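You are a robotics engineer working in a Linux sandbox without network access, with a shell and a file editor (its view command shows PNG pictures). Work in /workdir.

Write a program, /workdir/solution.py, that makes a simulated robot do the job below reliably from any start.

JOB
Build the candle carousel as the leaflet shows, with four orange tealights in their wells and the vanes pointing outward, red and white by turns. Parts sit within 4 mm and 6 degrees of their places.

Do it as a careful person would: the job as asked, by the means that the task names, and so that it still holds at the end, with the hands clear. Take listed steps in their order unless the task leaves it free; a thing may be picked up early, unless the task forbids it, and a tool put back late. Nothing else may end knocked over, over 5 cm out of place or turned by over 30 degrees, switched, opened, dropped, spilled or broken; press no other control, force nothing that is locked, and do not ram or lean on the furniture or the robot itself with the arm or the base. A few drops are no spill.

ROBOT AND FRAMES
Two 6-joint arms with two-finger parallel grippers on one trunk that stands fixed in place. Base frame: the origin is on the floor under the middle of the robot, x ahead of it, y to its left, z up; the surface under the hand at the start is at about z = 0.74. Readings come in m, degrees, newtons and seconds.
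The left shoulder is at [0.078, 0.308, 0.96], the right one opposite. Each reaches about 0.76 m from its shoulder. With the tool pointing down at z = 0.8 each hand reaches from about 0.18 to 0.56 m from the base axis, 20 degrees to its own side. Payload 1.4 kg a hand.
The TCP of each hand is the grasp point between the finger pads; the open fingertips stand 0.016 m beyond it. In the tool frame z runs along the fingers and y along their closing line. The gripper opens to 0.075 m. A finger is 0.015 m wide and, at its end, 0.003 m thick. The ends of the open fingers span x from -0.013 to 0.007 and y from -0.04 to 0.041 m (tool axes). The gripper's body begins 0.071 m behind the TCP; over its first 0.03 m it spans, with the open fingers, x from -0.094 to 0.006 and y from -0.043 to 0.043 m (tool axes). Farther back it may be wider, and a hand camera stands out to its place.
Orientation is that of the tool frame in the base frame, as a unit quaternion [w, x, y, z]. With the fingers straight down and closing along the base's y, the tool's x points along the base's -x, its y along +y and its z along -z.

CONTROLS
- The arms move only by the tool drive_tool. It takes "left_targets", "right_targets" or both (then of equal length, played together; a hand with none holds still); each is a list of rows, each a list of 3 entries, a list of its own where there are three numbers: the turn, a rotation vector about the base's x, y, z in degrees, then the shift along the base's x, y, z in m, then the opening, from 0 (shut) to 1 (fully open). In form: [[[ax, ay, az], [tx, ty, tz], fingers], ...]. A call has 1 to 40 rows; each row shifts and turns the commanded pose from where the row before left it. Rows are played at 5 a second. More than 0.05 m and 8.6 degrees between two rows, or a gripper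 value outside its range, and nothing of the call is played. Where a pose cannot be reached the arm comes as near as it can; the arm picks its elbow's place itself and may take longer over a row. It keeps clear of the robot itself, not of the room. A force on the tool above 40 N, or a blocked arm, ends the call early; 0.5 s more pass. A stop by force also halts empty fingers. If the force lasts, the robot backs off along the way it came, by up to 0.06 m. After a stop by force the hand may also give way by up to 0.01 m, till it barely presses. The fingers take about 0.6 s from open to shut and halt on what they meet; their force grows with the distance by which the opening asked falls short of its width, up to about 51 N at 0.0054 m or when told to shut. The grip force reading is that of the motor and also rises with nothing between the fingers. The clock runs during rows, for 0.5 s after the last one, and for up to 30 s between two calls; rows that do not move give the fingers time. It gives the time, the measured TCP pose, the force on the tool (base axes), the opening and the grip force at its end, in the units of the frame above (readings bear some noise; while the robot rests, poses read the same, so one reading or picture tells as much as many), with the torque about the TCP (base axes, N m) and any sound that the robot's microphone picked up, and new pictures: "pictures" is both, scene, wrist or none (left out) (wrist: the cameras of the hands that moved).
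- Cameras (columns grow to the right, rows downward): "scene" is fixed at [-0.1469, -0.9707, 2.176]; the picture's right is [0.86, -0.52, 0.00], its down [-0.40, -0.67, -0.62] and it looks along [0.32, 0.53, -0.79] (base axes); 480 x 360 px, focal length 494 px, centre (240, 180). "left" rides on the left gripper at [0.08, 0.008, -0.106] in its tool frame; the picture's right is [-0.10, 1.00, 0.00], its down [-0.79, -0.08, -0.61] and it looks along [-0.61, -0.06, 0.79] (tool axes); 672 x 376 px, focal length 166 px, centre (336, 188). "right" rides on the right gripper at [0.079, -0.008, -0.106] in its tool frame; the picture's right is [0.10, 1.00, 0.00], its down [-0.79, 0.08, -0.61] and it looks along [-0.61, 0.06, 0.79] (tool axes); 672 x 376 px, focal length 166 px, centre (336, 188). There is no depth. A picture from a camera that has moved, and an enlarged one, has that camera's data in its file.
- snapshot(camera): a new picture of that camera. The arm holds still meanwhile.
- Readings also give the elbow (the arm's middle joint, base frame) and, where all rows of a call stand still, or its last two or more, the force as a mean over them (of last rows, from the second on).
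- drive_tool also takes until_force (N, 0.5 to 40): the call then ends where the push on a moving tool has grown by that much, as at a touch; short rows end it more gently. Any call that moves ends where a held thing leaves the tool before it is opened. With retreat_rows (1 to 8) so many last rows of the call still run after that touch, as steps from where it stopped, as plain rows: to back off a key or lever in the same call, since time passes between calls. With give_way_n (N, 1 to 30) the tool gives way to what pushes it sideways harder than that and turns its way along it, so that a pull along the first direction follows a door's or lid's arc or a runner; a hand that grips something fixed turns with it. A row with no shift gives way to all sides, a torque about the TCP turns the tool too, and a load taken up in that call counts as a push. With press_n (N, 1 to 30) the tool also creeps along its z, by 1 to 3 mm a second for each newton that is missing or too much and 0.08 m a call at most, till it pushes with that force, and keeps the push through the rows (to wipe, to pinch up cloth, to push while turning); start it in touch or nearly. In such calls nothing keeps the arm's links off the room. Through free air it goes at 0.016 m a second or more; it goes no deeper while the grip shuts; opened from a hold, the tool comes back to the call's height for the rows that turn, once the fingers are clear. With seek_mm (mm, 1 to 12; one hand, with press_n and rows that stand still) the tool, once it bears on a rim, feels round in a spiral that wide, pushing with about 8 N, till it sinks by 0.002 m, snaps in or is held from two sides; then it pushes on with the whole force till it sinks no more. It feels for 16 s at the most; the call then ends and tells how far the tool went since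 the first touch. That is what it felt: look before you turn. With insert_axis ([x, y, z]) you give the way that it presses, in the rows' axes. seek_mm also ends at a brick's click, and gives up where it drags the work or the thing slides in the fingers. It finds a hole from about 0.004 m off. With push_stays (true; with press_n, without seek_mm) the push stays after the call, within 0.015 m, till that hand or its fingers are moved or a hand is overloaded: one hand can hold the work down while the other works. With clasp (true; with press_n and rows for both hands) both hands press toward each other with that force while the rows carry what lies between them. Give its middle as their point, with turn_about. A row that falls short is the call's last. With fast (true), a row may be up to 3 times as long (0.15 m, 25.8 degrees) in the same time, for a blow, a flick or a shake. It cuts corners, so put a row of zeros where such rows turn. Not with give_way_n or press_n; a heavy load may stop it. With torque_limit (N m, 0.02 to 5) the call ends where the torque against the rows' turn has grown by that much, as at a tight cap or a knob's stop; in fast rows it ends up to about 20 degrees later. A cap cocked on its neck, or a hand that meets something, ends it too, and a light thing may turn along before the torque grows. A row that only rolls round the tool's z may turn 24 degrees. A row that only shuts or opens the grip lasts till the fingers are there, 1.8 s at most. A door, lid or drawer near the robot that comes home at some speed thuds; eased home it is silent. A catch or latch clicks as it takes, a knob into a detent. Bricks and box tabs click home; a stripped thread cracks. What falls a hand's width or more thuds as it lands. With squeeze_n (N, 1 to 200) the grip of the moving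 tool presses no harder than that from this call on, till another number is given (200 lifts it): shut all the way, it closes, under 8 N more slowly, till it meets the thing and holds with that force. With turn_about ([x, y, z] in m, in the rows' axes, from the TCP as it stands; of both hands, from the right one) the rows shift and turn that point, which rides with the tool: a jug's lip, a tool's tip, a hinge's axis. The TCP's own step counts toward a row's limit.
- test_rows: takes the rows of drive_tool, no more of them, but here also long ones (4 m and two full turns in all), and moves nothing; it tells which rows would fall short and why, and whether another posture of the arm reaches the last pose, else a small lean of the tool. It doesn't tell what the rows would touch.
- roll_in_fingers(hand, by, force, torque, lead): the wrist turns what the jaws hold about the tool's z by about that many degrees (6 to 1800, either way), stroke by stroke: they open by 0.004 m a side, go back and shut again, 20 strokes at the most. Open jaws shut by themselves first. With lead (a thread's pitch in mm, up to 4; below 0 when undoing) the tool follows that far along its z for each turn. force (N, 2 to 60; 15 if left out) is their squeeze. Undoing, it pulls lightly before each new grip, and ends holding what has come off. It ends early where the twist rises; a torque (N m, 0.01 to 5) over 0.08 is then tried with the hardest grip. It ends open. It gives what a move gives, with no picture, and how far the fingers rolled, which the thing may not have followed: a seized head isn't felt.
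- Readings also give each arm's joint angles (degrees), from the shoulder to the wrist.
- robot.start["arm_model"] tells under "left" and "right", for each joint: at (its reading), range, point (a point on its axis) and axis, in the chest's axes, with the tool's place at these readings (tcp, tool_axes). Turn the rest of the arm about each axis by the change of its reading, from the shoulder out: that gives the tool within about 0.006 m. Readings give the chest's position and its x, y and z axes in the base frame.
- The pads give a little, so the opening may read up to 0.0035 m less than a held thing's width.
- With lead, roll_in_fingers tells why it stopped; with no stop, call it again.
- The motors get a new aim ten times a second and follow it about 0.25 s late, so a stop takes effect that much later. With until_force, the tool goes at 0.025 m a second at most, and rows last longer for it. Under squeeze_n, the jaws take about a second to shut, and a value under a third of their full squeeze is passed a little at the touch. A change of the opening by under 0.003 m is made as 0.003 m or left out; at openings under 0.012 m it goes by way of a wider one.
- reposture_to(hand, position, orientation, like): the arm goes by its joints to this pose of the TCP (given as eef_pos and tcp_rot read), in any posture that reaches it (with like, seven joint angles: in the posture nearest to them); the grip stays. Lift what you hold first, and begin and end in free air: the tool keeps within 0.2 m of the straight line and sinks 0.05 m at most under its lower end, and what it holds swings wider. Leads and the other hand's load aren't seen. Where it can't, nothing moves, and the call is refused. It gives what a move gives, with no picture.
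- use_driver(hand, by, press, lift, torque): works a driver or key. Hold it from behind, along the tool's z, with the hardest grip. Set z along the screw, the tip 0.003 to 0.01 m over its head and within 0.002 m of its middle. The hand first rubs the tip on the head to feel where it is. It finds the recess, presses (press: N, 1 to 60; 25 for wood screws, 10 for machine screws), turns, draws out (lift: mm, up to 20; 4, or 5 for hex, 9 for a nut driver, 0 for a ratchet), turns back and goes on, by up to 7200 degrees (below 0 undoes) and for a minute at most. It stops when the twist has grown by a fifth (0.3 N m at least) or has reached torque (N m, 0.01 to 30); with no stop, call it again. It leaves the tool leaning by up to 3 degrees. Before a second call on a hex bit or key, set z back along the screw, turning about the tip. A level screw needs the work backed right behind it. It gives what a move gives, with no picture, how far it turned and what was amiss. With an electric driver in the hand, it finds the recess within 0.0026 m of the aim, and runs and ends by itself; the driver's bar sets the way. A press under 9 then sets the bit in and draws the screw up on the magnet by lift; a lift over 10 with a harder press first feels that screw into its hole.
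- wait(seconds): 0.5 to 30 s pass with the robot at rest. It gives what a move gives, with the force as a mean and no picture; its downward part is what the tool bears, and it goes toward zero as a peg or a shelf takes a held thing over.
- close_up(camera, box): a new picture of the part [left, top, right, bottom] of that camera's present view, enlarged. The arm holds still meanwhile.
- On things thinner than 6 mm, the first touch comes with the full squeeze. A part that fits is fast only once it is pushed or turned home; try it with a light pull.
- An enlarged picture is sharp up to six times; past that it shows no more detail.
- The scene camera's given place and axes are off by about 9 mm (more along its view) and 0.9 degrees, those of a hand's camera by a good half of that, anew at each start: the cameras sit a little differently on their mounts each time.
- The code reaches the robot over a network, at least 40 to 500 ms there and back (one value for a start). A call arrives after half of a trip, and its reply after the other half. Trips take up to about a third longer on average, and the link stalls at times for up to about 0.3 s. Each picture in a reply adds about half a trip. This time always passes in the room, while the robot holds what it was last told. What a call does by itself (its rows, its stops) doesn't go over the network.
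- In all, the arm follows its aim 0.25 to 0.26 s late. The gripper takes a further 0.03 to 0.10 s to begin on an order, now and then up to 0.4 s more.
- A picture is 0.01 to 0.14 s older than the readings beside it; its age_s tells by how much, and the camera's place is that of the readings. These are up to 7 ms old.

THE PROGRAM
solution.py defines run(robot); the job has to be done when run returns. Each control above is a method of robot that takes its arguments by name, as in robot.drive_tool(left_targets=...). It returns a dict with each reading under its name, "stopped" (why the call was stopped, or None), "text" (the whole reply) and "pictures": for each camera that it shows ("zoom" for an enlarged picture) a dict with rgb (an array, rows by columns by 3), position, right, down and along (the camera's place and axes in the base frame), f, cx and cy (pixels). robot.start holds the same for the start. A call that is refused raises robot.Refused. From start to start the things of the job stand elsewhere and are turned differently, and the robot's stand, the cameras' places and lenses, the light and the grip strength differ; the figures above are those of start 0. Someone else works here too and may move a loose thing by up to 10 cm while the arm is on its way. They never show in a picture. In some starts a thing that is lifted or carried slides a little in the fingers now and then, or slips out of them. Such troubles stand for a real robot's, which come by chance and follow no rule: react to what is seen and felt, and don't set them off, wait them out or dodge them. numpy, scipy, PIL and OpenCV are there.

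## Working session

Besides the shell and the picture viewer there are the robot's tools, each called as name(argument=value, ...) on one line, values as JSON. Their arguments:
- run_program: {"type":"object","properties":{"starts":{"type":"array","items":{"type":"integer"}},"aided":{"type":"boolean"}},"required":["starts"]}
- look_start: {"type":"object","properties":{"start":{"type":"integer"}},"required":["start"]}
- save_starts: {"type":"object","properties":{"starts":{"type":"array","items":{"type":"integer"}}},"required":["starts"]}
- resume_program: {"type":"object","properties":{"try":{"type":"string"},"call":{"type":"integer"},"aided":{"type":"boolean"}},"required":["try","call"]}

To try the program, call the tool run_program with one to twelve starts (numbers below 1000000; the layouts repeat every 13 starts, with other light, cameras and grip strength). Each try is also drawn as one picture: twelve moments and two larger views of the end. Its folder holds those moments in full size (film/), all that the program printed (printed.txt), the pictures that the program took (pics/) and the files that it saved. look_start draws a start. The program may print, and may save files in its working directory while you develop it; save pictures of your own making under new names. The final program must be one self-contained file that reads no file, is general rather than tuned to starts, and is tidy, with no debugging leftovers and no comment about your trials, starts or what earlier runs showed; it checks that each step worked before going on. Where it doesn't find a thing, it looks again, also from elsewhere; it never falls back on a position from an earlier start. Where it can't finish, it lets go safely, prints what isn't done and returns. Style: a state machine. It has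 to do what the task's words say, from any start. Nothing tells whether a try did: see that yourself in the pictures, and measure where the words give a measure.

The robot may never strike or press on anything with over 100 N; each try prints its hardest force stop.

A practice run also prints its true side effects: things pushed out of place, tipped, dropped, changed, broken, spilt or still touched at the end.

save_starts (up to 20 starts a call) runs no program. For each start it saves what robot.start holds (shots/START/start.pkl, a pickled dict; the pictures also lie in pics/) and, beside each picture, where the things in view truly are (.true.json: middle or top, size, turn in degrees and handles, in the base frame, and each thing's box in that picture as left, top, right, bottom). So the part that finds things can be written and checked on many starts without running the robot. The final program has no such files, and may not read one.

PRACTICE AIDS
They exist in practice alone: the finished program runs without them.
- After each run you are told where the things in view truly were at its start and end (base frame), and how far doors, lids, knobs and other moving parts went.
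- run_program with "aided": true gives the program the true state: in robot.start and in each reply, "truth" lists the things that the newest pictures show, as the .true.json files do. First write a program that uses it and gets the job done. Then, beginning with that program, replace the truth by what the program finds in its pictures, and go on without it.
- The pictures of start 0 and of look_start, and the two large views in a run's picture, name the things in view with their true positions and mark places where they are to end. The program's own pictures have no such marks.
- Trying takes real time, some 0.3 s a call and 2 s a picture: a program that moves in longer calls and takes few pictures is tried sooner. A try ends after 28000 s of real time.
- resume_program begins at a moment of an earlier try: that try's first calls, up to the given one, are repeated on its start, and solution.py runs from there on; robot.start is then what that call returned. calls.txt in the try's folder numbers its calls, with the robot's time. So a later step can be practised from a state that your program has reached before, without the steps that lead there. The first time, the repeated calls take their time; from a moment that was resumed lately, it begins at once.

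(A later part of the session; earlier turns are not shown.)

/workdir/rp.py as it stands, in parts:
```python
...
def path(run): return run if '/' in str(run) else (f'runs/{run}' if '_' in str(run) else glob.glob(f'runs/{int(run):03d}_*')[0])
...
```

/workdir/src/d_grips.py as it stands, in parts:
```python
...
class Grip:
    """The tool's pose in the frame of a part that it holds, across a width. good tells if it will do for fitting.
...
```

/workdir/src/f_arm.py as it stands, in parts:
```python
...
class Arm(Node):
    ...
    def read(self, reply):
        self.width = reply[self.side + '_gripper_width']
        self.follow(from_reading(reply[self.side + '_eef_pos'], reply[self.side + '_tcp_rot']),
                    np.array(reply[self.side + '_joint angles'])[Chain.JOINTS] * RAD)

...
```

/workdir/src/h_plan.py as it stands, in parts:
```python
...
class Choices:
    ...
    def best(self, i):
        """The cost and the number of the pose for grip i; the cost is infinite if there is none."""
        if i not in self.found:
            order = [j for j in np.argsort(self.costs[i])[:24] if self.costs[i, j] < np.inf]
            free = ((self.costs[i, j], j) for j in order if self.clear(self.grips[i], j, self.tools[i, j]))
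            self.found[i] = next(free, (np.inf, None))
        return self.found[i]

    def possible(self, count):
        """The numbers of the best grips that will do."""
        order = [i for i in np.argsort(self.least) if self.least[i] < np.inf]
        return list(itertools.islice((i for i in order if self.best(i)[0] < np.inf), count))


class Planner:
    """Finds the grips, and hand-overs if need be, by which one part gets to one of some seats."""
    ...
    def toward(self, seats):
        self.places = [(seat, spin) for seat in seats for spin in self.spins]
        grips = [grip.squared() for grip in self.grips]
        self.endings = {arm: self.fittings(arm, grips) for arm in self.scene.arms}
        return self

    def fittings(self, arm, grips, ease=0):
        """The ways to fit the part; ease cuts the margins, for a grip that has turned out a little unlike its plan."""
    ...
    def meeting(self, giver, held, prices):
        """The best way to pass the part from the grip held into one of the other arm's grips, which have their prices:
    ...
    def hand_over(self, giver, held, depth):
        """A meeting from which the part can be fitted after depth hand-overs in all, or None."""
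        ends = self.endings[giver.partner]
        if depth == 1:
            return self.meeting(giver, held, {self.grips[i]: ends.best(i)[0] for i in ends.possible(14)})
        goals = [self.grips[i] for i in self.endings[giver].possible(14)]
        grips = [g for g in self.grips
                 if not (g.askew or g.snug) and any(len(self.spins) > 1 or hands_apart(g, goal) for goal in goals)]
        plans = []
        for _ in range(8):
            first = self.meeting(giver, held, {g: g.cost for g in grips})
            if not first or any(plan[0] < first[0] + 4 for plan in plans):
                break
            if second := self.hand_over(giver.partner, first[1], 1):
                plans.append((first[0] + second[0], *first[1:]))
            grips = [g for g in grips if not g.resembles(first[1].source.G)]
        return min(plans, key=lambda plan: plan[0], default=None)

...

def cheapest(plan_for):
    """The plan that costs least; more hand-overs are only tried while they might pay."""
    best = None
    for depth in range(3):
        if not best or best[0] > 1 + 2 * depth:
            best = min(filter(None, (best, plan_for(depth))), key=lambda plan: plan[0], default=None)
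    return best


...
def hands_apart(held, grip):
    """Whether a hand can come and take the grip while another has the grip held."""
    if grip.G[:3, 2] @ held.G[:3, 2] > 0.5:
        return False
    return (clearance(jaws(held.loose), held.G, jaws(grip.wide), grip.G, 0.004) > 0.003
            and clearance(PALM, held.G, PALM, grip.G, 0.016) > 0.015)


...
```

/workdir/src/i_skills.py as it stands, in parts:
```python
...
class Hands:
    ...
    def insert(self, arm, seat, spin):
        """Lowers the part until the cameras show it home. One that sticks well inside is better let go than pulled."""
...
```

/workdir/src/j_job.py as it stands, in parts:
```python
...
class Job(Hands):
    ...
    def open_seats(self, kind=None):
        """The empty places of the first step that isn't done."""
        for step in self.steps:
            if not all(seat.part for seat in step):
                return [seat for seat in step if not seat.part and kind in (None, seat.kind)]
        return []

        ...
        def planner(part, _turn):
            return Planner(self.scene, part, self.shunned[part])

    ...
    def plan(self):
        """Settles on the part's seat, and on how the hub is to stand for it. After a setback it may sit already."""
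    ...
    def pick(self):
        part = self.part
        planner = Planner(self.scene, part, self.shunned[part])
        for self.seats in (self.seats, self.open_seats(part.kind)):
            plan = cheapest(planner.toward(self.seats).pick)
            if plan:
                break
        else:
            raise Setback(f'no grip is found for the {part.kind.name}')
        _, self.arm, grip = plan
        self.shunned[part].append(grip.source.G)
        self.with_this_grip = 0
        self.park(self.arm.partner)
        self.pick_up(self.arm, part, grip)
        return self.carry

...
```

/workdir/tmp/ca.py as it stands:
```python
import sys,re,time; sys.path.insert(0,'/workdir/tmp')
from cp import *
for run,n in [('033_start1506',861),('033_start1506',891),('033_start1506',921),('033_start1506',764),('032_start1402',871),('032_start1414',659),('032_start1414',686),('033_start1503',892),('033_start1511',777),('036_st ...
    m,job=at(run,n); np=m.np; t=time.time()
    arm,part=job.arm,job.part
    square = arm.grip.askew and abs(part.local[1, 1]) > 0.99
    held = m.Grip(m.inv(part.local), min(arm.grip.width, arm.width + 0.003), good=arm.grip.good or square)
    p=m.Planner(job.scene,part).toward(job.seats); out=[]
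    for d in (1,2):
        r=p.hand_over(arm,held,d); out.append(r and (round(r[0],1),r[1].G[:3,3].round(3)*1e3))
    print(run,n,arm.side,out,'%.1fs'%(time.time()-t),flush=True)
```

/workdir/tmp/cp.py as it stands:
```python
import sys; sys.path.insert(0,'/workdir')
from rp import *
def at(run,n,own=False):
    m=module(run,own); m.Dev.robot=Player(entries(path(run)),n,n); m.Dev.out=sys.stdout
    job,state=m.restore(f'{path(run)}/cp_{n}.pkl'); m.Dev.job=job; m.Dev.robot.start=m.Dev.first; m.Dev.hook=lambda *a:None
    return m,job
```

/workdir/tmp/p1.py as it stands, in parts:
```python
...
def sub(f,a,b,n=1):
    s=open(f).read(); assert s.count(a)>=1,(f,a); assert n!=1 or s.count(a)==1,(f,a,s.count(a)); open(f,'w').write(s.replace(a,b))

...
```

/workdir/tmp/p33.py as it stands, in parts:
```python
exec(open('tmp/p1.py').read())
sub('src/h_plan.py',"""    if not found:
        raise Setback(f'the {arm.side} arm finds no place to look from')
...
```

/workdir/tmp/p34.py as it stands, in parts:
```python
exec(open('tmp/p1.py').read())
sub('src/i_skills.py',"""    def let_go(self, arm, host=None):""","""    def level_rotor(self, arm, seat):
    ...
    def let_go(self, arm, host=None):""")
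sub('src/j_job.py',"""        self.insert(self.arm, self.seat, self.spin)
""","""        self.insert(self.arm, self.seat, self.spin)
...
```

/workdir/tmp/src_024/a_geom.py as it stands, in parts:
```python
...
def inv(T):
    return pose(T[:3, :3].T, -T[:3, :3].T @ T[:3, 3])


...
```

```bash
cd /workdir && cat src/i_skills.py
```

```text
# ---------------------------------------------------------------- what the hands can do

def tolerances(shift, turn, R=np.eye(3)):
    """Weights for an error in pose, from how much of it (mm, degrees) can be borne along the axes of R."""
    return np.linalg.inv(np.sqrt(doubt(shift, turn))) @ np.kron(np.eye(2), R.T)


def about(point, origin, covariance):
    """A covariance that is given at a point, restated at a frame's origin."""
    return carry(origin - point) @ covariance @ carry(origin - point).T


class Hands:
    """The skills of both arms."""

    def __init__(self, robot):
        self.robot, self.scene = robot, Scene(robot)

    def room(self, arm):
        other = arm.partner
        return Room(self.scene, arm, (other.q, other.width))

    def travel(self, arm, q):
        if np.isnan(q).any():
            raise Setback(f'the {arm.side} arm cannot reach')
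        if np.abs(q - arm.q).max() > 1 * RAD:
            arm.move(self.room(arm).route(q, arm.width, arm.load), 0.03 if arm.held else 0.04)

    def park(self, arm):
        q = arm.solve(home_pose(arm))[0]
        if np.abs(q - arm.q).max() > 8 * RAD:
            self.travel(arm, q)

    def face(self, arm, *wishes):
        self.travel(arm, vantage(self.scene, arm, *wishes))

    def shy_away(self, arm):
        """Takes the small step of the joints that gains most room, and loses none on the way."""
        room, steps = self.room(arm), RANDOM.normal(0, 3 * RAD, (150, 6))
        needed = min(room.slack(arm.q, arm.width), TRANSIT) - 0.0005
        steps = steps[(arm.q + steps > arm.low).all(1) & (arm.q + steps < arm.high).all(1)]
        slacks = [[room.slack(arm.q + s * step, arm.width, None, 0.05) for s in (0.2, 0.5, 1)] for step in steps]
        _, step = highest((sum(slack), step) for slack, step in zip(slacks, steps) if min(slack) > needed)
        if step is not None:
            arm.move([arm.q + step], 0.01)

    def nearer_arm(self, point):
        return min(self.scene.arms, key=lambda arm: np.linalg.norm(point - arm.shoulder))

    def sight_fingers(self, arm, width):
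        """Measures where the fingers are in their camera's view."""
        arm.fingers(width)
        shape = jaws_shape(arm.width / MM)
        tips = apply(arm.T, [(x, y * arm.width / 2, z) for y in (1, -1) for x, z in ((6e-3, FINGERTIP), (6e-3, -0.03))])
        return self.scene.measure(arm, arm.look(tips, 0.02), arm, shape, 0.6)

    def calibrate(self, arm):
        """Looks at the base in very different postures, and at the fingers, to learn the arm's flaws."""
        scene, postures, sighted, widths = self.scene, [arm.q], 0, [0.03, 0.05, 0.075]

        def novelty(ways, q):
            unlike = np.linalg.norm((q[:, None] - np.array(postures)) * (1, 1, 1, 1, 1.2, 0.6), axis=2).min(1)
            return from_above(55)(ways, q) - 3 * np.minimum(unlike, 0.6 + 0.15 * sighted)

        for _ in range(12):
            self.face(arm, scene.base.middle, 0.26, novelty, [scene.base.sight()])
            postures.append(arm.q)
            sighted += scene.sight_base(arm, scene.look(arm, scene.base, scene.base.corners))
            if widths and self.sight_fingers(arm, widths[-1]):
                widths.pop()
            if sighted >= 6 and not widths:
                break
        if sighted < 4 or len(widths) > 2:
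            raise Setback(f'the {arm.side} camera does not make out the base or the fingers')

    def search_spot(self, point, half, ways=(), anywhere=False):
        """Searches a square of the table for all that is missing, from another side than the ways; gives its own."""
        scene, arm = self.scene, self.nearer_arm(point)
        zone = np.array([(x, y, 0) for x in (-1, 0, 1) for y in (-1, 0, 1)]) * half + (*point[:2], TABLE + 0.03)
        self.park(arm.partner)
        self.face(arm, zone[4], 0.08 + 1.6 * half, from_above(62, ways, 35), [(zone, None)])
        view = arm.look(zone, 0.01)
        for thing in scene.of_kind(*FLAT):
            if thing.known:
                scene.measure(arm, view, thing, thing.shape, 0.65)
        scene.scan(arm, view, anywhere=anywhere)
        return unit(zone[4] - view.eye)

    def inspect(self, arm, thing):
        """Looks at a loose thing from near by and from two sides; tells whether it is there.
        Where the picture suits another pose better than the one believed, that one is taken."""
        scene, views, first = self.scene, [], thing.T
        for _ in range(4):
            ways = [unit(thing.middle - view.eye) for view in views]
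            self.face(arm, thing.middle, 0.14 + 0.7 * thing.shape.radius, from_above(52, ways), [thing.sight()])
            view = scene.look(arm, thing, thing.corners, 0.02)
            followed = bool(views) and scene.track(arm, view, thing, doubt(3, 5))
            both = [view] + (views[-2:] + [view]) * bool(views)
            mark = scene.judge(thing, thing.T, [view], doubt(1, 1))[0] if followed else 0
            guesses = [first] + [thing.T] * bool(views) + scene.guesses(view, thing, apply(thing.T, thing.kind.heart))
            best, T = highest(scene.judge(thing, T, both) for T in guesses)
            note('inspect', thing.kind.name, round(mark, 2), round(best, 2))
            if max(mark, best) < 0.7 * thing.kind.mark:
                break
            if best > mark + 0.03:
                mark, T = best, thing.kind.nearest(T, thing.T)
                thing.reset(T, None, doubt(2, 3) if views else scene.first_doubt(thing.kind, view, T))
                followed = scene.measure(arm, view, thing, thing.shape)
            views.append(view)
            if followed and len(views) > 1 and mark > thing.kind.mark - 0.02 * len(views):
                scene.settle(thing)
                return True
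        thing.local = first
        return False

    def look_round(self, arm, part):
        """Makes sure of a part's rack and of the loose things near it; those that have gone are no longer known."""
        scene, balls = self.scene, self.room(arm).balls
        near = [t for t in scene.loose() if t.known and t is not part and np.linalg.norm(t.middle - part.middle) < 0.13]
        view = arm.look(np.vstack([t.corners for t in near])) if near else None
        for thing in near:
            points, _ = thing.sight()
            in_view = view.inside(view.project(points)[0]).all()
            if in_view and hidden_share(scene, arm, arm.T, balls, points, thing) < 0.25:
                thing.known = scene.track(arm, view, thing, doubt(3, 6))
        if board := scene.rack_of(part):
            scene.track(arm, arm.look(board.corners), board, doubt((8, 8, 0.1), (0.05, 0.05, 3)))

    def reach_in(self, arm, part, grip, opening, guide, slack):
        """Brings the open fingers to a grip on the part, with the camera on the guide: the part or what bears it."""
        arm.fingers(opening)
        self.travel(arm, arm.solve(backed(part.T @ grip.G, STANDOFF))[0])
        for distance in (0.014, 0):
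            if not self.scene.track(arm, self.scene.look(arm, guide, guide.corners), guide, slack):
                raise Setback(f'the {guide.kind.name} is not where it was')
            arm.glide(backed(part.T @ grip.G, distance))
        for _ in range(6):
            if not arm.nudge(arm.T[:3, 3], gap(arm.T, part.T @ grip.G), tolerances((1.2, 1.5, 1), 2.5, arm.T[:3, :3])):
                break

    def take(self, arm, part, grip, squeeze):
        """Shuts the fingers on the part."""
        self.reach_in(arm, part, grip, grip.wide, part, doubt(2, 3))
        note('grasp', arm, part, grip)
        arm.fingers(0, squeeze)
        note('width', round(arm.width / MM, 1), round(grip.width / MM, 1))
        if not grip.fits(arm.width):
            arm.fingers(grip.wide)
            part.loosen(doubt(4, 8))
            raise Setback(f'the fingers missed the {part.kind.name}')

    def own(self, arm, part, grip):
        """From now on the part rides in the hand, centred and squared by the pads."""
        part.attach(arm)
        pinch = apply(part.local @ grip.G, (0, 0, FINGERTIP - 0.004))
        across = grip.G[:3, 1]
        if grip.askew and (arm.width < 0.0095 or (arm.width < 0.0122 and abs(across[2]) > 0.8)):
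            across = np.sign(across) * (EY if arm.width < 0.0095 else EZ)
        local = turn_about(pinch, swing(part.local[:3, :3] @ across, EY)) @ part.local
        local = shifted(local, -pinch[1] * EY)
        covariance = doubt(2, 10) if grip.askew else doubt((1.2, 0.4, 1.2), (1.2, 3, 1.2))
        part.reset(local, arm, about(pinch, local[:3, 3], covariance))
        arm.held, arm.grip = part, grip

    def feel_held(self, arm):
        if not arm.grip.fits(arm.width):
            raise Setback(f'the {arm.held.kind.name} is no longer in the grip')

    def sight_held(self, arm, view, holder, tries=20):
        """Measures the part in the holder's hand, which may have slid in the fingers; more tries search farther."""
        part = holder.held
        slide = doubt(3, 15) if holder.grip.askew else doubt((4, 0.6, 4), (3, 10, 3))
        return self.scene.track(arm, view, part, about(FINGERTIP * EZ, part.local[:3, 3], slide * tries / 20), tries)

    def check_held(self, arm):
        """After a move: the part is still in the hand, and where. If need be, the other camera comes to look."""
        scene, part, helper = self.scene, arm.held, arm.partner
        self.feel_held(arm)
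        part.loosen(about(FINGERTIP * EZ, part.local[:3, 3], doubt((0.4, 0.1, 0.4), (0.3, 0.8, 0.3))))
        view = scene.look(arm, part, part.corners, 0.012)
        if self.sight_held(arm, view, arm) or self.sight_held(arm, view, arm, 80):
            return
        self.face(helper, part.middle, 0.18, from_above(30, [unit(part.middle - view.eye)]), [part.sight()])
        if not self.sight_held(helper, scene.look(helper, part, part.corners, 0.03), arm, 120):
            raise Vanished(f'the {part.kind.name} does not show in the hand')

    def lies_still(self, arm, board):
        """Whether the board shows where it was, to the arm's camera or else to the other one."""
        for eye in (arm, arm.partner):
            if eye is not arm:
                self.face(eye, board.middle, 0.28, from_above(45), [board.sight()])
            if self.scene.measure(eye, eye.look(board.corners), board, board.shape, 0.68):
                return True
        return False

    def pick_up(self, arm, part, grip):
        """Takes the part and lifts it. Out of a rack it is drawn with a light grip, which does not wedge it
        in its hole; if the rack comes along all the same, both are set down again."""
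        board = self.scene.rack_of(part)
        self.take(arm, part, grip, 8 if board else part.kind.squeeze)
        self.own(arm, part, grip)
        low = arm.T
        arm.glide(shifted(low, STANDOFF * EZ), 0.006, wholly=False)
        if board and not self.lies_still(arm, board):
            arm.glide(low, 0.005)
            self.let_go(arm)
            board.known = False
            raise Setback(f'the {part.kind.name} sticks in its rack')
        if board:
            arm.fingers(0, part.kind.squeeze)
        self.check_held(arm)
        if board and clearance(part.shape, part.T, board.shape, board.T, 0.01) < 0.008:
            arm.glide(shifted(arm.T, 0.02 * EZ), 0.006, wholly=False)

    def push(self, part):
        """Pushes a part with shut fingers to where it should be easier to take."""
        arm, A, way, T = push_for(self.scene, part)
        note('push', arm.side, A[:3, 3], A[:3, 2], way, gap(part.T, T) / np.repeat([MM, RAD], 3))
        self.park(arm.partner)
        self.reach_in(arm, part, Grip(inv(part.T) @ A, SHUT), SHUT, part, doubt(2, 3))
        part.reset(T, None, doubt((8, 8, 2), (8, 8, 20)))
        arm.glide(shifted(arm.T, way), 0.005, wholly=False)
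        arm.glide(shifted(backed(arm.T, STANDOFF), -0.1 * way), wholly=False)

    def pass_on(self, giver, grip, meeting):
        """Hands the held part to the other arm."""
        taker, part = giver.partner, giver.held
        self.park(taker)
        self.travel(giver, giver.solve(meeting)[0])
        self.check_held(giver)
        self.take(taker, part, grip, part.kind.squeeze)
        giver.fingers(giver.grip.loose)
        self.own(taker, part, grip)
        giver.held = None
        giver.withdraw()
        self.park(giver)
        self.check_held(taker)

    def sight_host(self, arm, view, host):
        if host.kind in PLAY:
            return self.scene.track(arm, view, host, PLAY[host.kind])
        return self.scene.measure(arm, view, host, host.shape)

    def watch(self, arm, holder, seat):
        """One picture of the held part at its seat; tells whether both were made out."""
        scene, part, host = self.scene, holder.held, seat.host
        near = [p for p in part.corners if np.linalg.norm(p - seat.mouth) < 0.13]
        view = scene.look(arm, host, [*near, *(seat.mouth + 0.035 * np.vstack([np.eye(3), -np.eye(3)]))])
        found = self.sight_host(arm, view, host)
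        if self.sight_held(arm, view, holder) and found:
            return True
        if host.kind is BASE and not found:
            scene.sight_base(arm, scene.look(arm, host, host.corners, 0.08))
        return False

    def steer(self, arm, seat, spin, height, weights, enough=0.0):
        """One step that takes the held part toward that height over its seated pose, unless it is near enough
        or no step would help; tells whether one was taken."""
        part, (T, slant) = arm.held, seat.course(arm, arm.q, height)
        tip, shear = apply(part.T, seat.tip), np.eye(6)
        shear[:2, 2] = -slant[:2]
        step = carry(tip - part.T[:3, 3]) @ gap(part.T, T @ spin)
        note('steer', round((height - seat.depth) / MM), shear @ step / np.repeat([MM, RAD], 3))
        return np.linalg.norm(weights @ shear @ step) > enough and arm.nudge(tip, step, weights @ shear)

    def line_up(self, arm, seat, spin):
        """Brings the part's tip to just over the mouth of its seat. One camera alone is unsure of depth,
        so the other arm's camera watches from the side."""
        part, helper = arm.held, arm.partner
        self.park(helper)
        q, grip = arm.q, spin @ inv(part.local)
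        for _ in range(2):
            q = arm.solve(seat.course(arm, q, seat.depth + HOVER)[0] @ grip)[0]
        self.travel(arm, q)
        self.check_held(arm)
        self.watch(arm, arm, seat)
        weights = tolerances((seat.leeway, seat.leeway, 2), (1.1, 1.1, 2 if part.kind in VANES else 30))
        ways, seen, height = [unit(seat.mouth - arm.camera.T[:3, 3])], False, 0.006
        tools = [seat.raised(h) @ grip for h in np.arange(0, seat.depth, 0.04)]
        course = [q for q in arm.solve(np.array([*tools, backed(tools[0], STANDOFF)]))[0] if not np.isnan(q).any()]
        for enough in np.linspace(0.9, 2.1, 10):
            if not seen:
                sights = [thing.sight(seat.mouth) for thing in (part, seat.host)]
                rate = from_above(30, ways[:1], 75, ways[1:])
                self.face(helper, seat.mouth + 0.008 * EZ, 0.15, rate, sights, course)
                ways.append(unit(seat.mouth - helper.camera.T[:3, 3]))
            seen = self.watch(helper, arm, seat)
            self.watch(arm, arm, seat)
            if np.linalg.norm(seat.miss(part)[:2]) > 0.025:
                raise Setback(f'the place for the {part.kind.name} is not where it was')
            steps, goal = 0, seat.depth + height
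            while seen and steps < 9 and self.steer(arm, seat, spin, goal, weights, 0.5 if steps else enough):
                steps += 1
            if steps:
                arm.relax()
            elif seen and height < 0.006:
                return
            height = 0.004 if seen else height
        raise Setback(f'the {part.kind.name} cannot be lined up with its place')

    def lower(self, arm, seat, spin):
        """Lowers the lined-up part into its seat, till it is home or goes no farther."""
        part, stalls = arm.held, 0
        note('enter', arm, part, seat)
        while stalls < 4 and seat.miss(part)[2] > seat.fall + 0.0005:
            height = seat.miss(part)[2]
            inside = seat.depth - height
            goal = max(min(height - 0.8 * min(inside, 0.025), seat.depth) - 0.003, seat.fall - 0.0015)
            leeway = max(seat.leeway, 1.2 * (inside > 0.002))
            shifts = (leeway, leeway, 0.7 + 0.15 * np.clip(goal, 0, max(inside, 0)) / MM)
            self.steer(arm, seat, spin, goal, tolerances(shifts, (1.4, 1.4, 3 if part.kind in VANES else 30)))
            self.feel_held(arm)
            stalls += seat.miss(part)[2] > 0.7 * height + 0.3 * goal
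        note('pushed', arm, part, seat)
        arm.relax()

    def insert(self, arm, seat, spin):
        """Lowers the part until the cameras show it home. One that sticks well inside is better let go than pulled."""
        part = arm.held
        for _ in range(3):
            self.lower(arm, seat, spin)
            if seat.host.kind in PLAY:
                seat.host.loosen(PLAY[seat.host.kind] / 4)
            for eye in (arm.partner, arm):
                self.watch(eye, arm, seat)
            note('pushed', arm, part, seat)
            height = seat.miss(part)[2]
            if height < min(seat.fall + 0.0018, seat.depth - 0.0015):
                return
            if height > seat.depth - (0.0005 if part.kind is TEALIGHT else 0.0015):
                break
        if height > seat.depth - 0.006:
            raise Setback(f'the {part.kind.name} does not go in')

    def level_rotor(self, arm, seat):
        """The hub may rest tipped on the spindle's point. The finial, set upright and pressed on it, levels it."""
        part, hub = arm.held, seat.host
        righting = turn_about(apply(hub.parent.T, 150 * MM * EZ), swing(hub.T[:3, 2], EZ))
        hub.local = inv(hub.parent.T) @ righting @ hub.T
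        goal = FINIAL.nearest(seat.raised(-0.002), part.T)
        for _ in range(4):
            note('level', gap(part.T, goal) / np.repeat([MM, RAD], 3))
            arm.nudge(part.T[:3, 3], gap(part.T, goal), tolerances(0.7, (0.6, 0.6, 30)))
        note('level', gap(part.T, goal) / np.repeat([MM, RAD], 3))
        arm.relax()
        hub.loosen(PLAY[HUB] / 4)

    def let_go(self, arm, host=None):
        part, arm.held = arm.held, None
        part.attach(host)
        part.loosen(doubt(1.5, 3))
        arm.fingers(arm.grip.loose)
        arm.withdraw()

    def lay_down(self, arm):
        self.park(arm.partner)
        T = resting_place(self.scene, arm)
        self.travel(arm, arm.solve(shifted(T, STANDOFF * EZ))[0])
        arm.glide(T, 0.005)
        self.let_go(arm)

    def sits(self, seat, part):
        """Whether the part is believed to be in its seat. A miss downward counts for little, as nothing sinks through
        its seat; so does one to the side on a shaky host, as what isn't in its hole there cannot keep its height."""
        miss = seat.miss(part)
        aside = 0.4 if seat.host.kind in PLAY else 1
        upright = 0.55 if miss[2] < 0 else 0.8 if part.kind is TREE else 1
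        shift = np.linalg.norm(miss * (aside, aside, upright))
        turn = part.kind.turn_between(part.T, seat.T) if part.kind in VANES else angle(part.T[:3, 2], seat.T[:3, 2])
        note('seated', part, seat, (shift / MM, turn / RAD))
        return shift < 0.0028 and turn < 5.5 * RAD

    def confirm(self, seat, part):
        """Looks whether a part sits in its seat: first from where the hands are, then from other sides.
        The hub swings when it is let go, and shows less well than what it bears, so that is sought first."""
        scene, host, ways = self.scene, seat.host, []
        for attempt in range(3):
            if host.kind is HUB:
                host.loosen(PLAY[HUB] / 2)
                if attempt:
                    part.reset(seat.local, host, doubt(2, 3))
            seen = placed = False
            for arm in scene.arms:
                if attempt:
                    rate, sights = from_above(40, ways[-1:], 60, ways[:-1]), [part.sight(), host.sight(seat.mouth)]
                    with contextlib.suppress(Setback):
                        self.face(arm, part.middle, 0.13 + 0.7 * part.shape.radius, rate, sights)
                view = scene.look(arm, part, [*part.corners, *(seat.mouth + 0.04 * np.vstack([np.eye(3), -np.eye(3)]))])
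                ways.append(unit(part.middle - view.eye))
                if host.kind is not HUB:
                    self.sight_host(arm, view, host)
                seen |= scene.track(arm, view, part, doubt(2, 5))
                placed |= host.kind is not HUB or self.sight_host(arm, view, host)
            if seen and placed and self.sits(seat, part):
                return True
            if not seen and part.kind in VANES:
                self.sight_rotor(scene.arms[attempt % 2], host)
        return False

    def sight_carousel(self, arm):
        """Looks afresh where the base stands, and at the shaky parts on it."""
        scene, base = self.scene, self.scene.base
        self.face(arm, base.middle, 0.28, from_above(42), [base.sight()])
        scene.sight_base(arm, scene.look(arm, base, base.corners, 0.06))
        for thing in scene.of_kind(*PLAY):
            if thing.seat:
                upright = pose(frame(EZ, thing.local[:3, 0]), thing.seat.local[:3, 3])
                thing.reset(upright, thing.parent, PLAY[thing.kind])
                if thing.kind is HUB:
                    self.sight_rotor(arm, thing)

    def vanes_show(self, view, hub, spins, closely=False):
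        """For each spin of the hub, how well its vanes would suit the picture by colour and, closely, by their edges.
        A close mark is above zero where they clearly show."""
        scene, vanes = self.scene, [t for t in self.scene.of_kind(*VANES) if t.parent is hub]
        masks, marks = [(jaws(arm.width).pieces + PALM.pieces[:2], arm.T) for arm in scene.arms], -0.03 * np.abs(spins)
        for (i, spin), vane in itertools.product(enumerate(spins), vanes):
            with hub.supposed(hub.spun(spin)):
                marks[i] += likeness(view, vane.kind, vane.T, masks)
                marks[i] += closely and Fit(view, vane.shape, vane.T, doubt(2, 3), scene.blockers(vane)).support
        return marks - 1.2 * len(vanes)

    def sight_rotor(self, arm, hub):
        """Finds how the hub is turned: roughly from the colours of its vanes, then exactly from its sockets,
        and last, as those all look alike, by which sixth of a turn. While that is in doubt it looks from elsewhere."""
        scene, ways, votes = self.scene, [], np.zeros(6)
        rim = np.array([hub.T[:3, 3] + 0.105 * heading(a) for a in np.arange(12) * math.pi / 6])
        spins, sixths = np.arange(-180, 180, 4) * RAD, wrap(np.array(SOCKETS))
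        while len(ways) < 3 and (votes[0] < 0 or not votes.any()):
            self.face(arm, hub.T[:3, 3], 0.19, from_above(55, ways), [(rim, None), hub.sight()])
            view = arm.look(rim)
            ways.append(unit(hub.middle - view.eye))
            if not votes.any():
                hub.local = hub.spun(spins[self.vanes_show(view, hub, spins).argmax()])
            hub.loosen(PLAY[HUB])
            if self.sight_host(arm, view, hub) or scene.track(arm, view, hub, PLAY[HUB] + doubt(0, (0, 0, 20)), 60):
                votes += self.vanes_show(view, hub, sixths, True)
                note('rotor', votes)
                hub.local, votes = hub.spun(sixths[votes.argmax()]), np.roll(votes, -votes.argmax())
        if not votes.any():
            raise Setback('the hub is not made out')

    def turn_hub(self, hub, turn):
        """Straddles a seated vane with open fingers and swings the hub round by it, as far as the arm can."""
        arm, vane, grip, reach = fork_for(self.scene, hub, turn)
        note('fork', arm.side, round(turn / RAD), round(reach / RAD))
        self.park(arm.partner)
        self.reach_in(arm, vane, grip, grip.loose, hub, PLAY[HUB])
        arm.move(list(arm.solve(swept(vane.T @ grip.G, hub, reach)[1][1:])[0]), 0.008)
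        hub.local = hub.spun(reach - np.sign(reach) * 5 * RAD)
        arm.withdraw()
        self.sight_rotor(arm, hub)
```

```bash
cd /workdir && cat > tmp/ca2.py <<'E'
import sys,re,time; sys.path.insert(0,'/workdir/tmp')
from cp import *
for run,n in [('036_start2019',697),('036_start2035',809),('036_start2044',717),('032_start1414',659),('033_start1511',777)]:
    m,job=at(run,n); np=m.np; t=time.time()
    arm,part=job.arm,job.part
    square = arm.grip.askew and abs(part.local[1, 1]) > 0.99
    held = m.Grip(m.inv(part.local), min(arm.grip.width, arm.width + 0.003), good=arm.grip.good or square)
    print(run,n,arm.side,'held',held.G[:3,3].round(3)*1e3,held.G[:3,2].round(2),'seats',len(job.seats),len(job.open_seats(part.kind)))
    for seats in (job.seats,job.open_seats(part.kind)):
        p=m.Planner(job.scene,part).toward(seats)
        for a in job.scene.arms:
            e=p.endings[a]; ids=e.possible(30)
            old=p.fittings(a,p.grips); oid=old.possible(30)
            print('  ',a.side,'squared',[(round(e.best(i)[0],1),int(p.grips[i].askew)) for i in ids][:8],len(ids),'| old',[(round(old.best(i)[0],1),int(p.grips[i].askew)) for i in oid][:8],len(oid))
        for d in (1,2):
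            r=p.hand_over(arm,held,d); print('   depth',d,r and round(r[0],1))
E
./py tmp/ca2.py
```

```text
036_start2019 697 right held [ 5.  0. 19.] [-0.28  0.   -0.96] seats 1 1
   left squared [(np.float64(0.2), 0), (np.float64(0.5), 0), (np.float64(0.5), 0), (np.float64(0.5), 0), (np.float64(0.6), 0), (np.float64(0.9), 0), (np.float64(0.9), 0), (np.float64(1.2), 1)] 26 | old [(np.float64(0.2), 0), (np.float64(0.5), 0), (np.float64(0.5), 0), (np.float64(0.5), 0), (np.float64(0.6), 0), (np.float64(0.9), 0), (np.float64(0.9), 0), (np.float64(1.2), 1)] 28
   right squared [] 0 | old [(np.float64(4.9), 1)] 1
   depth 1 None
   depth 2 None
   left squared [(np.float64(0.2), 0), (np.float64(0.5), 0), (np.float64(0.5), 0), (np.float64(0.5), 0), (np.float64(0.6), 0), (np.float64(0.9), 0), (np.float64(0.9), 0), (np.float64(1.2), 1)] 26 | old [(np.float64(0.2), 0), (np.float64(0.5), 0), (np.float64(0.5), 0), (np.float64(0.5), 0), (np.float64(0.6), 0), (np.float64(0.9), 0), (np.float64(0.9), 0), (np.float64(1.2), 1)] 28
   right squared [] 0 | old [(np.float64(4.9), 1)] 1
   depth 1 None
   depth 2 None
036_start2035 809 right held [-5.  0. 17.] [ 0.72  0.   -0.7 ] seats 1 1
   left squared [(np.float64(0.1), 0), (np.float64(0.5), 0), (np.float64(1.1), 1), (np.float64(1.1), 1), (np.float64(4.1), 1), (np.float64(4.1), 1), (np.float64(4.3), 0), (np.float64(4.4), 1)] 15 | old [(np.float64(0.1), 0), (np.float64(0.5), 0), (np.float64(1.1), 1), (np.float64(1.1), 1), (np.float64(4.1), 1), (np.float64(4.2), 1), (np.float64(4.2), 1), (np.float64(4.3), 0)] 15
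   right squared [] 0 | old [(np.float64(7.3), 1), (np.float64(8.8), 1)] 2
   depth 1 None
   depth 2 None
   left squared [(np.float64(0.1), 0), (np.float64(0.5), 0), (np.float64(1.1), 1), (np.float64(1.1), 1), (np.float64(4.1), 1), (np.float64(4.1), 1), (np.float64(4.3), 0), (np.float64(4.4), 1)] 15 | old [(np.float64(0.1), 0), (np.float64(0.5), 0), (np.float64(1.1), 1), (np.float64(1.1), 1), (np.float64(4.1), 1), (np.float64(4.2), 1), (np.float64(4.2), 1), (np.float64(4.3), 0)] 15
   right squared [] 0 | old [(np.float64(7.3), 1), (np.float64(8.8), 1)] 2
   depth 1 None
   depth 2 None
036_start2044 717 right held [76. -7. 18.] [-0.28  0.48 -0.83] seats 1 1
   left squared [(np.float64(0.1), 0), (np.float64(0.2), 0), (np.float64(0.5), 0), (np.float64(0.6), 0), (np.float64(1.1), 1), (np.float64(1.1), 1), (np.float64(1.1), 1), (np.float64(1.1), 1)] 15 | old [(np.float64(0.1), 0), (np.float64(0.2), 0), (np.float64(0.5), 0), (np.float64(0.6), 0), (np.float64(1.0), 1), (np.float64(1.0), 1), (np.float64(1.2), 1), (np.float64(1.2), 1)] 18
   right squared [] 0 | old [(np.float64(9.2), 1)] 1
   depth 1 None
   depth 2 None
   left squared [(np.float64(0.1), 0), (np.float64(0.2), 0), (np.float64(0.5), 0), (np.float64(0.6), 0), (np.float64(1.1), 1), (np.float64(1.1), 1), (np.float64(1.1), 1), (np.float64(1.1), 1)] 15 | old [(np.float64(0.1), 0), (np.float64(0.2), 0), (np.float64(0.5), 0), (np.float64(0.6), 0), (np.float64(1.0), 1), (np.float64(1.0), 1), (np.float64(1.2), 1), (np.float64(1.2), 1)] 18
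   right squared [] 0 | old [(np.float64(9.2), 1)] 1
   depth 1 None
   depth 2 None
032_start1414 659 right held [ 3.  0. 18.] [ 0.01 -0.01 -1.  ] seats 1 1
   left squared [(np.float64(0.1), 0), (np.float64(0.2), 0), (np.float64(0.2), 0), (np.float64(0.4), 0), (np.float64(0.6), 0), (np.float64(1.0), 1), (np.float64(1.0), 1), (np.float64(1.0), 1)] 22 | old [(np.float64(0.1), 0), (np.float64(0.2), 0), (np.float64(0.2), 0), (np.float64(0.4), 0), (np.float64(0.6), 0), (np.float64(1.0), 1), (np.float64(1.0), 1), (np.float64(1.1), 1)] 26
   right squared [(np.float64(7.4), 0), (np.float64(7.9), 0), (np.float64(8.4), 0), (np.float64(8.7), 1), (np.float64(8.7), 1), (np.float64(9.0), 1), (np.float64(9.0), 1), (np.float64(11.7), 1)] 11 | old [(np.float64(4.4), 1), (np.float64(4.5), 1), (np.float64(5.6), 1), (np.float64(5.7), 1), (np.float64(7.4), 0), (np.float64(7.9), 0), (np.float64(8.4), 0), (np.float64(9.7), 1)] 9
   depth 1 None
   depth 2 12.3
   left squared [(np.float64(0.1), 0), (np.float64(0.2), 0), (np.float64(0.2), 0), (np.float64(0.4), 0), (np.float64(0.6), 0), (np.float64(1.0), 1), (np.float64(1.0), 1), (np.float64(1.0), 1)] 22 | old [(np.float64(0.1), 0), (np.float64(0.2), 0), (np.float64(0.2), 0), (np.float64(0.4), 0), (np.float64(0.6), 0), (np.float64(1.0), 1), (np.float64(1.0), 1), (np.float64(1.1), 1)] 26
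   right squared [(np.float64(7.4), 0), (np.float64(7.9), 0), (np.float64(8.4), 0), (np.float64(8.7), 1), (np.float64(8.7), 1), (np.float64(9.0), 1), (np.float64(9.0), 1), (np.float64(11.7), 1)] 11 | old [(np.float64(4.4), 1), (np.float64(4.5), 1), (np.float64(5.6), 1), (np.float64(5.7), 1), (np.float64(7.4), 0), (np.float64(7.9), 0), (np.float64(8.4), 0), (np.float64(9.7), 1)] 9
   depth 1 None
   depth 2 11.1
033_start1511 777 right held [23. -0. 19.] [-0.49  0.02 -0.87] seats 1 1
   left squared [(np.float64(0.3), 0), (np.float64(0.4), 0), (np.float64(0.7), 0), (np.float64(0.8), 0), (np.float64(1.3), 1), (np.float64(1.3), 1), (np.float64(1.3), 1), (np.float64(1.3), 1)] 15 | old [(np.float64(0.3), 0), (np.float64(0.4), 0), (np.float64(0.7), 0), (np.float64(0.8), 0), (np.float64(1.1), 1), (np.float64(1.1), 1), (np.float64(1.3), 1), (np.float64(1.4), 1)] 17
   right squared [(np.float64(8.5), 0), (np.float64(8.7), 0), (np.float64(9.4), 1), (np.float64(9.4), 1), (np.float64(12.4), 1), (np.float64(12.4), 1)] 6 | old [(np.float64(5.6), 1), (np.float64(6.5), 1), (np.float64(8.5), 0), (np.float64(8.7), 0)] 4
   depth 1 None
   depth 2 12.7
   left squared [(np.float64(0.3), 0), (np.float64(0.4), 0), (np.float64(0.7), 0), (np.float64(0.8), 0), (np.float64(1.3), 1), (np.float64(1.3), 1), (np.float64(1.3), 1), (np.float64(1.3), 1)] 15 | old [(np.float64(0.3), 0), (np.float64(0.4), 0), (np.float64(0.7), 0), (np.float64(0.8), 0), (np.float64(1.1), 1), (np.float64(1.1), 1), (np.float64(1.3), 1), (np.float64(1.4), 1)] 17
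   right squared [(np.float64(8.5), 0), (np.float64(8.7), 0), (np.float64(9.4), 1), (np.float64(9.4), 1), (np.float64(12.4), 1), (np.float64(12.4), 1)] 6 | old [(np.float64(5.6), 1), (np.float64(6.5), 1), (np.float64(8.5), 0), (np.float64(8.7), 0)] 4
   depth 1 None
   depth 2 12.6
```

```bash
cd /workdir && cp -r src tmp/src_before_depth3 && cat > tmp/e1.py <<'E'
exec(open('tmp/p1.py').read())
sub('src/h_plan.py','''        ends = self.endings[giver.partner]
        if depth == 1:
            return self.meeting(giver, held, {self.grips[i]: ends.best(i)[0] for i in ends.possible(14)})
        goals = [self.grips[i] for i in self.endings[giver].possible(14)]
        grips = [g for g in self.grips
                 if not (g.askew or g.snug) and any(len(self.spins) > 1 or hands_apart(g, goal) for goal in goals)]
        plans = []
        for _ in range(8):
            first = self.meeting(giver, held, {g: g.cost for g in grips})
            if not first or any(plan[0] < first[0] + 4 for plan in plans):
                break
            if second := self.hand_over(giver.partner, first[1], 1):
                plans.append((first[0] + second[0], *first[1:]))
''','''        ends = self.endings[giver.partner if depth % 2 else giver]
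        goals = {self.grips[i]: ends.best(i)[0] for i in ends.possible(14)}
        if depth == 1:
            return self.meeting(giver, held, goals)
        any_will_do, plans = depth > 2 or len(self.spins) > 1, []
        grips = [g for g in self.grips
                 if not (g.askew or g.snug) and any(any_will_do or hands_apart(g, goal) for goal in goals)]
        for _ in range(8):
            first = self.meeting(giver, held, {g: g.cost for g in grips})
            if not first or any(plan[0] < first[0] + 4 * (depth - 1) for plan in plans):
                break
            if rest := self.hand_over(giver.partner, first[1], depth - 1):
                plans.append((first[0] + rest[0], *first[1:]))
''')
sub('src/h_plan.py','''def cheapest(plan_for):
    """The plan that costs least; more hand-overs are only tried while they might pay."""
    best = None
    for depth in range(3):
''','''def cheapest(plan_for, most):
    """The plan that costs least, with at most so many hand-overs; more are only tried while they might pay."""
    best = None
    for depth in range(most + 1):
''')
sub('src/j_job.py','cheapest(planner.toward(self.seats).pick)','cheapest(planner.toward(self.seats).pick, 2)')
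sub('src/j_job.py','cheapest(plan_for)','cheapest(plan_for, 3)')
E
cat tmp/p1.py; ./py tmp/e1.py && ./py build.py dev && sed -i 's/for d in (1,2):/for d in (1,2,3):/' tmp/ca.py && ./py tmp/ca.py
```

```text
import re
def sub(f,a,b,n=1):
    s=open(f).read(); assert s.count(a)>=1,(f,a); assert n!=1 or s.count(a)==1,(f,a,s.count(a)); open(f,'w').write(s.replace(a,b))

def cut(f,a,b,new):
    s=open(f).read(); assert s.count(a)==1,(f,a,s.count(a)); i=s.index(a); j=s.index(b,i) if b else len(s); open(f,'w').write(s[:i]+new+s[j:])
dev 2948 lines
033_start1506 861 right [None, (np.float64(5.7), array([ 70., -13.,  -1.])), None] 0.7s
033_start1506 891 right [None, (np.float64(4.6), array([ 70., -13.,  -1.])), None] 0.7s
033_start1506 921 right [None, (np.float64(4.6), array([ 70., -13.,  -1.])), None] 0.7s
033_start1506 764 right [None, (np.float64(5.0), array([ 68., -14.,  -2.])), (np.float64(8.5), array([79., -5.,  4.]))] 1.2s
032_start1402 871 right [None, (np.float64(4.6), array([ 68., -14.,  -2.])), (np.float64(9.5), array([58., 13., 14.]))] 1.3s
032_start1414 659 right [None, (np.float64(12.3), array([81.,  2.,  8.])), (np.float64(9.2), array([79.,  5.,  9.]))] 2.1s
032_start1414 686 right [None, (np.float64(12.5), array([80.,  3.,  8.])), (np.float64(7.9), array([81., -2.,  5.]))] 1.8s
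033_start1503 892 right [None, (np.float64(4.8), array([ 70., -13.,  -1.])), (np.float64(8.1), array([79.,  5.,  9.]))] 1.3s
033_start1511 777 right [None, (np.float64(12.7), array([ 70., -13.,  -1.])), (np.float64(8.3), array([79., -5.,  4.]))] 1.5s
036_start2019 697 right [None, None, (np.float64(8.4), array([81.,  0.,  6.]))] 1.1s
036_start2024 654 right [None, (np.float64(7.2), array([79., -5.,  4.])), (np.float64(9.3), array([80.,  3.,  8.]))] 2.9s
036_start2024 668 left [None, (np.float64(9.4), array([  0.,  12., -16.])), (np.float64(8.7), array([-5.,  0., 16.]))] 2.5s
036_start2035 809 right [None, None, (np.float64(8.0), array([64., 15., 15.]))] 1.2s
036_start2044 717 right [None, None, (np.float64(6.9), array([-8.,  0., 13.]))] 1.2s
036_start2044 732 left [None, (np.float64(10.6), array([68., 14., 14.])), None] 1.0s
036_start2048 820 right [None, (np.float64(6.2), array([ 70., -13.,  -1.])), None] 0.9s
036_start2048 833 left [(np.float64(8.8), array([21., -1., 16.])), None, (np.float64(8.7), array([69., 13., 14.]))] 0.9s
```

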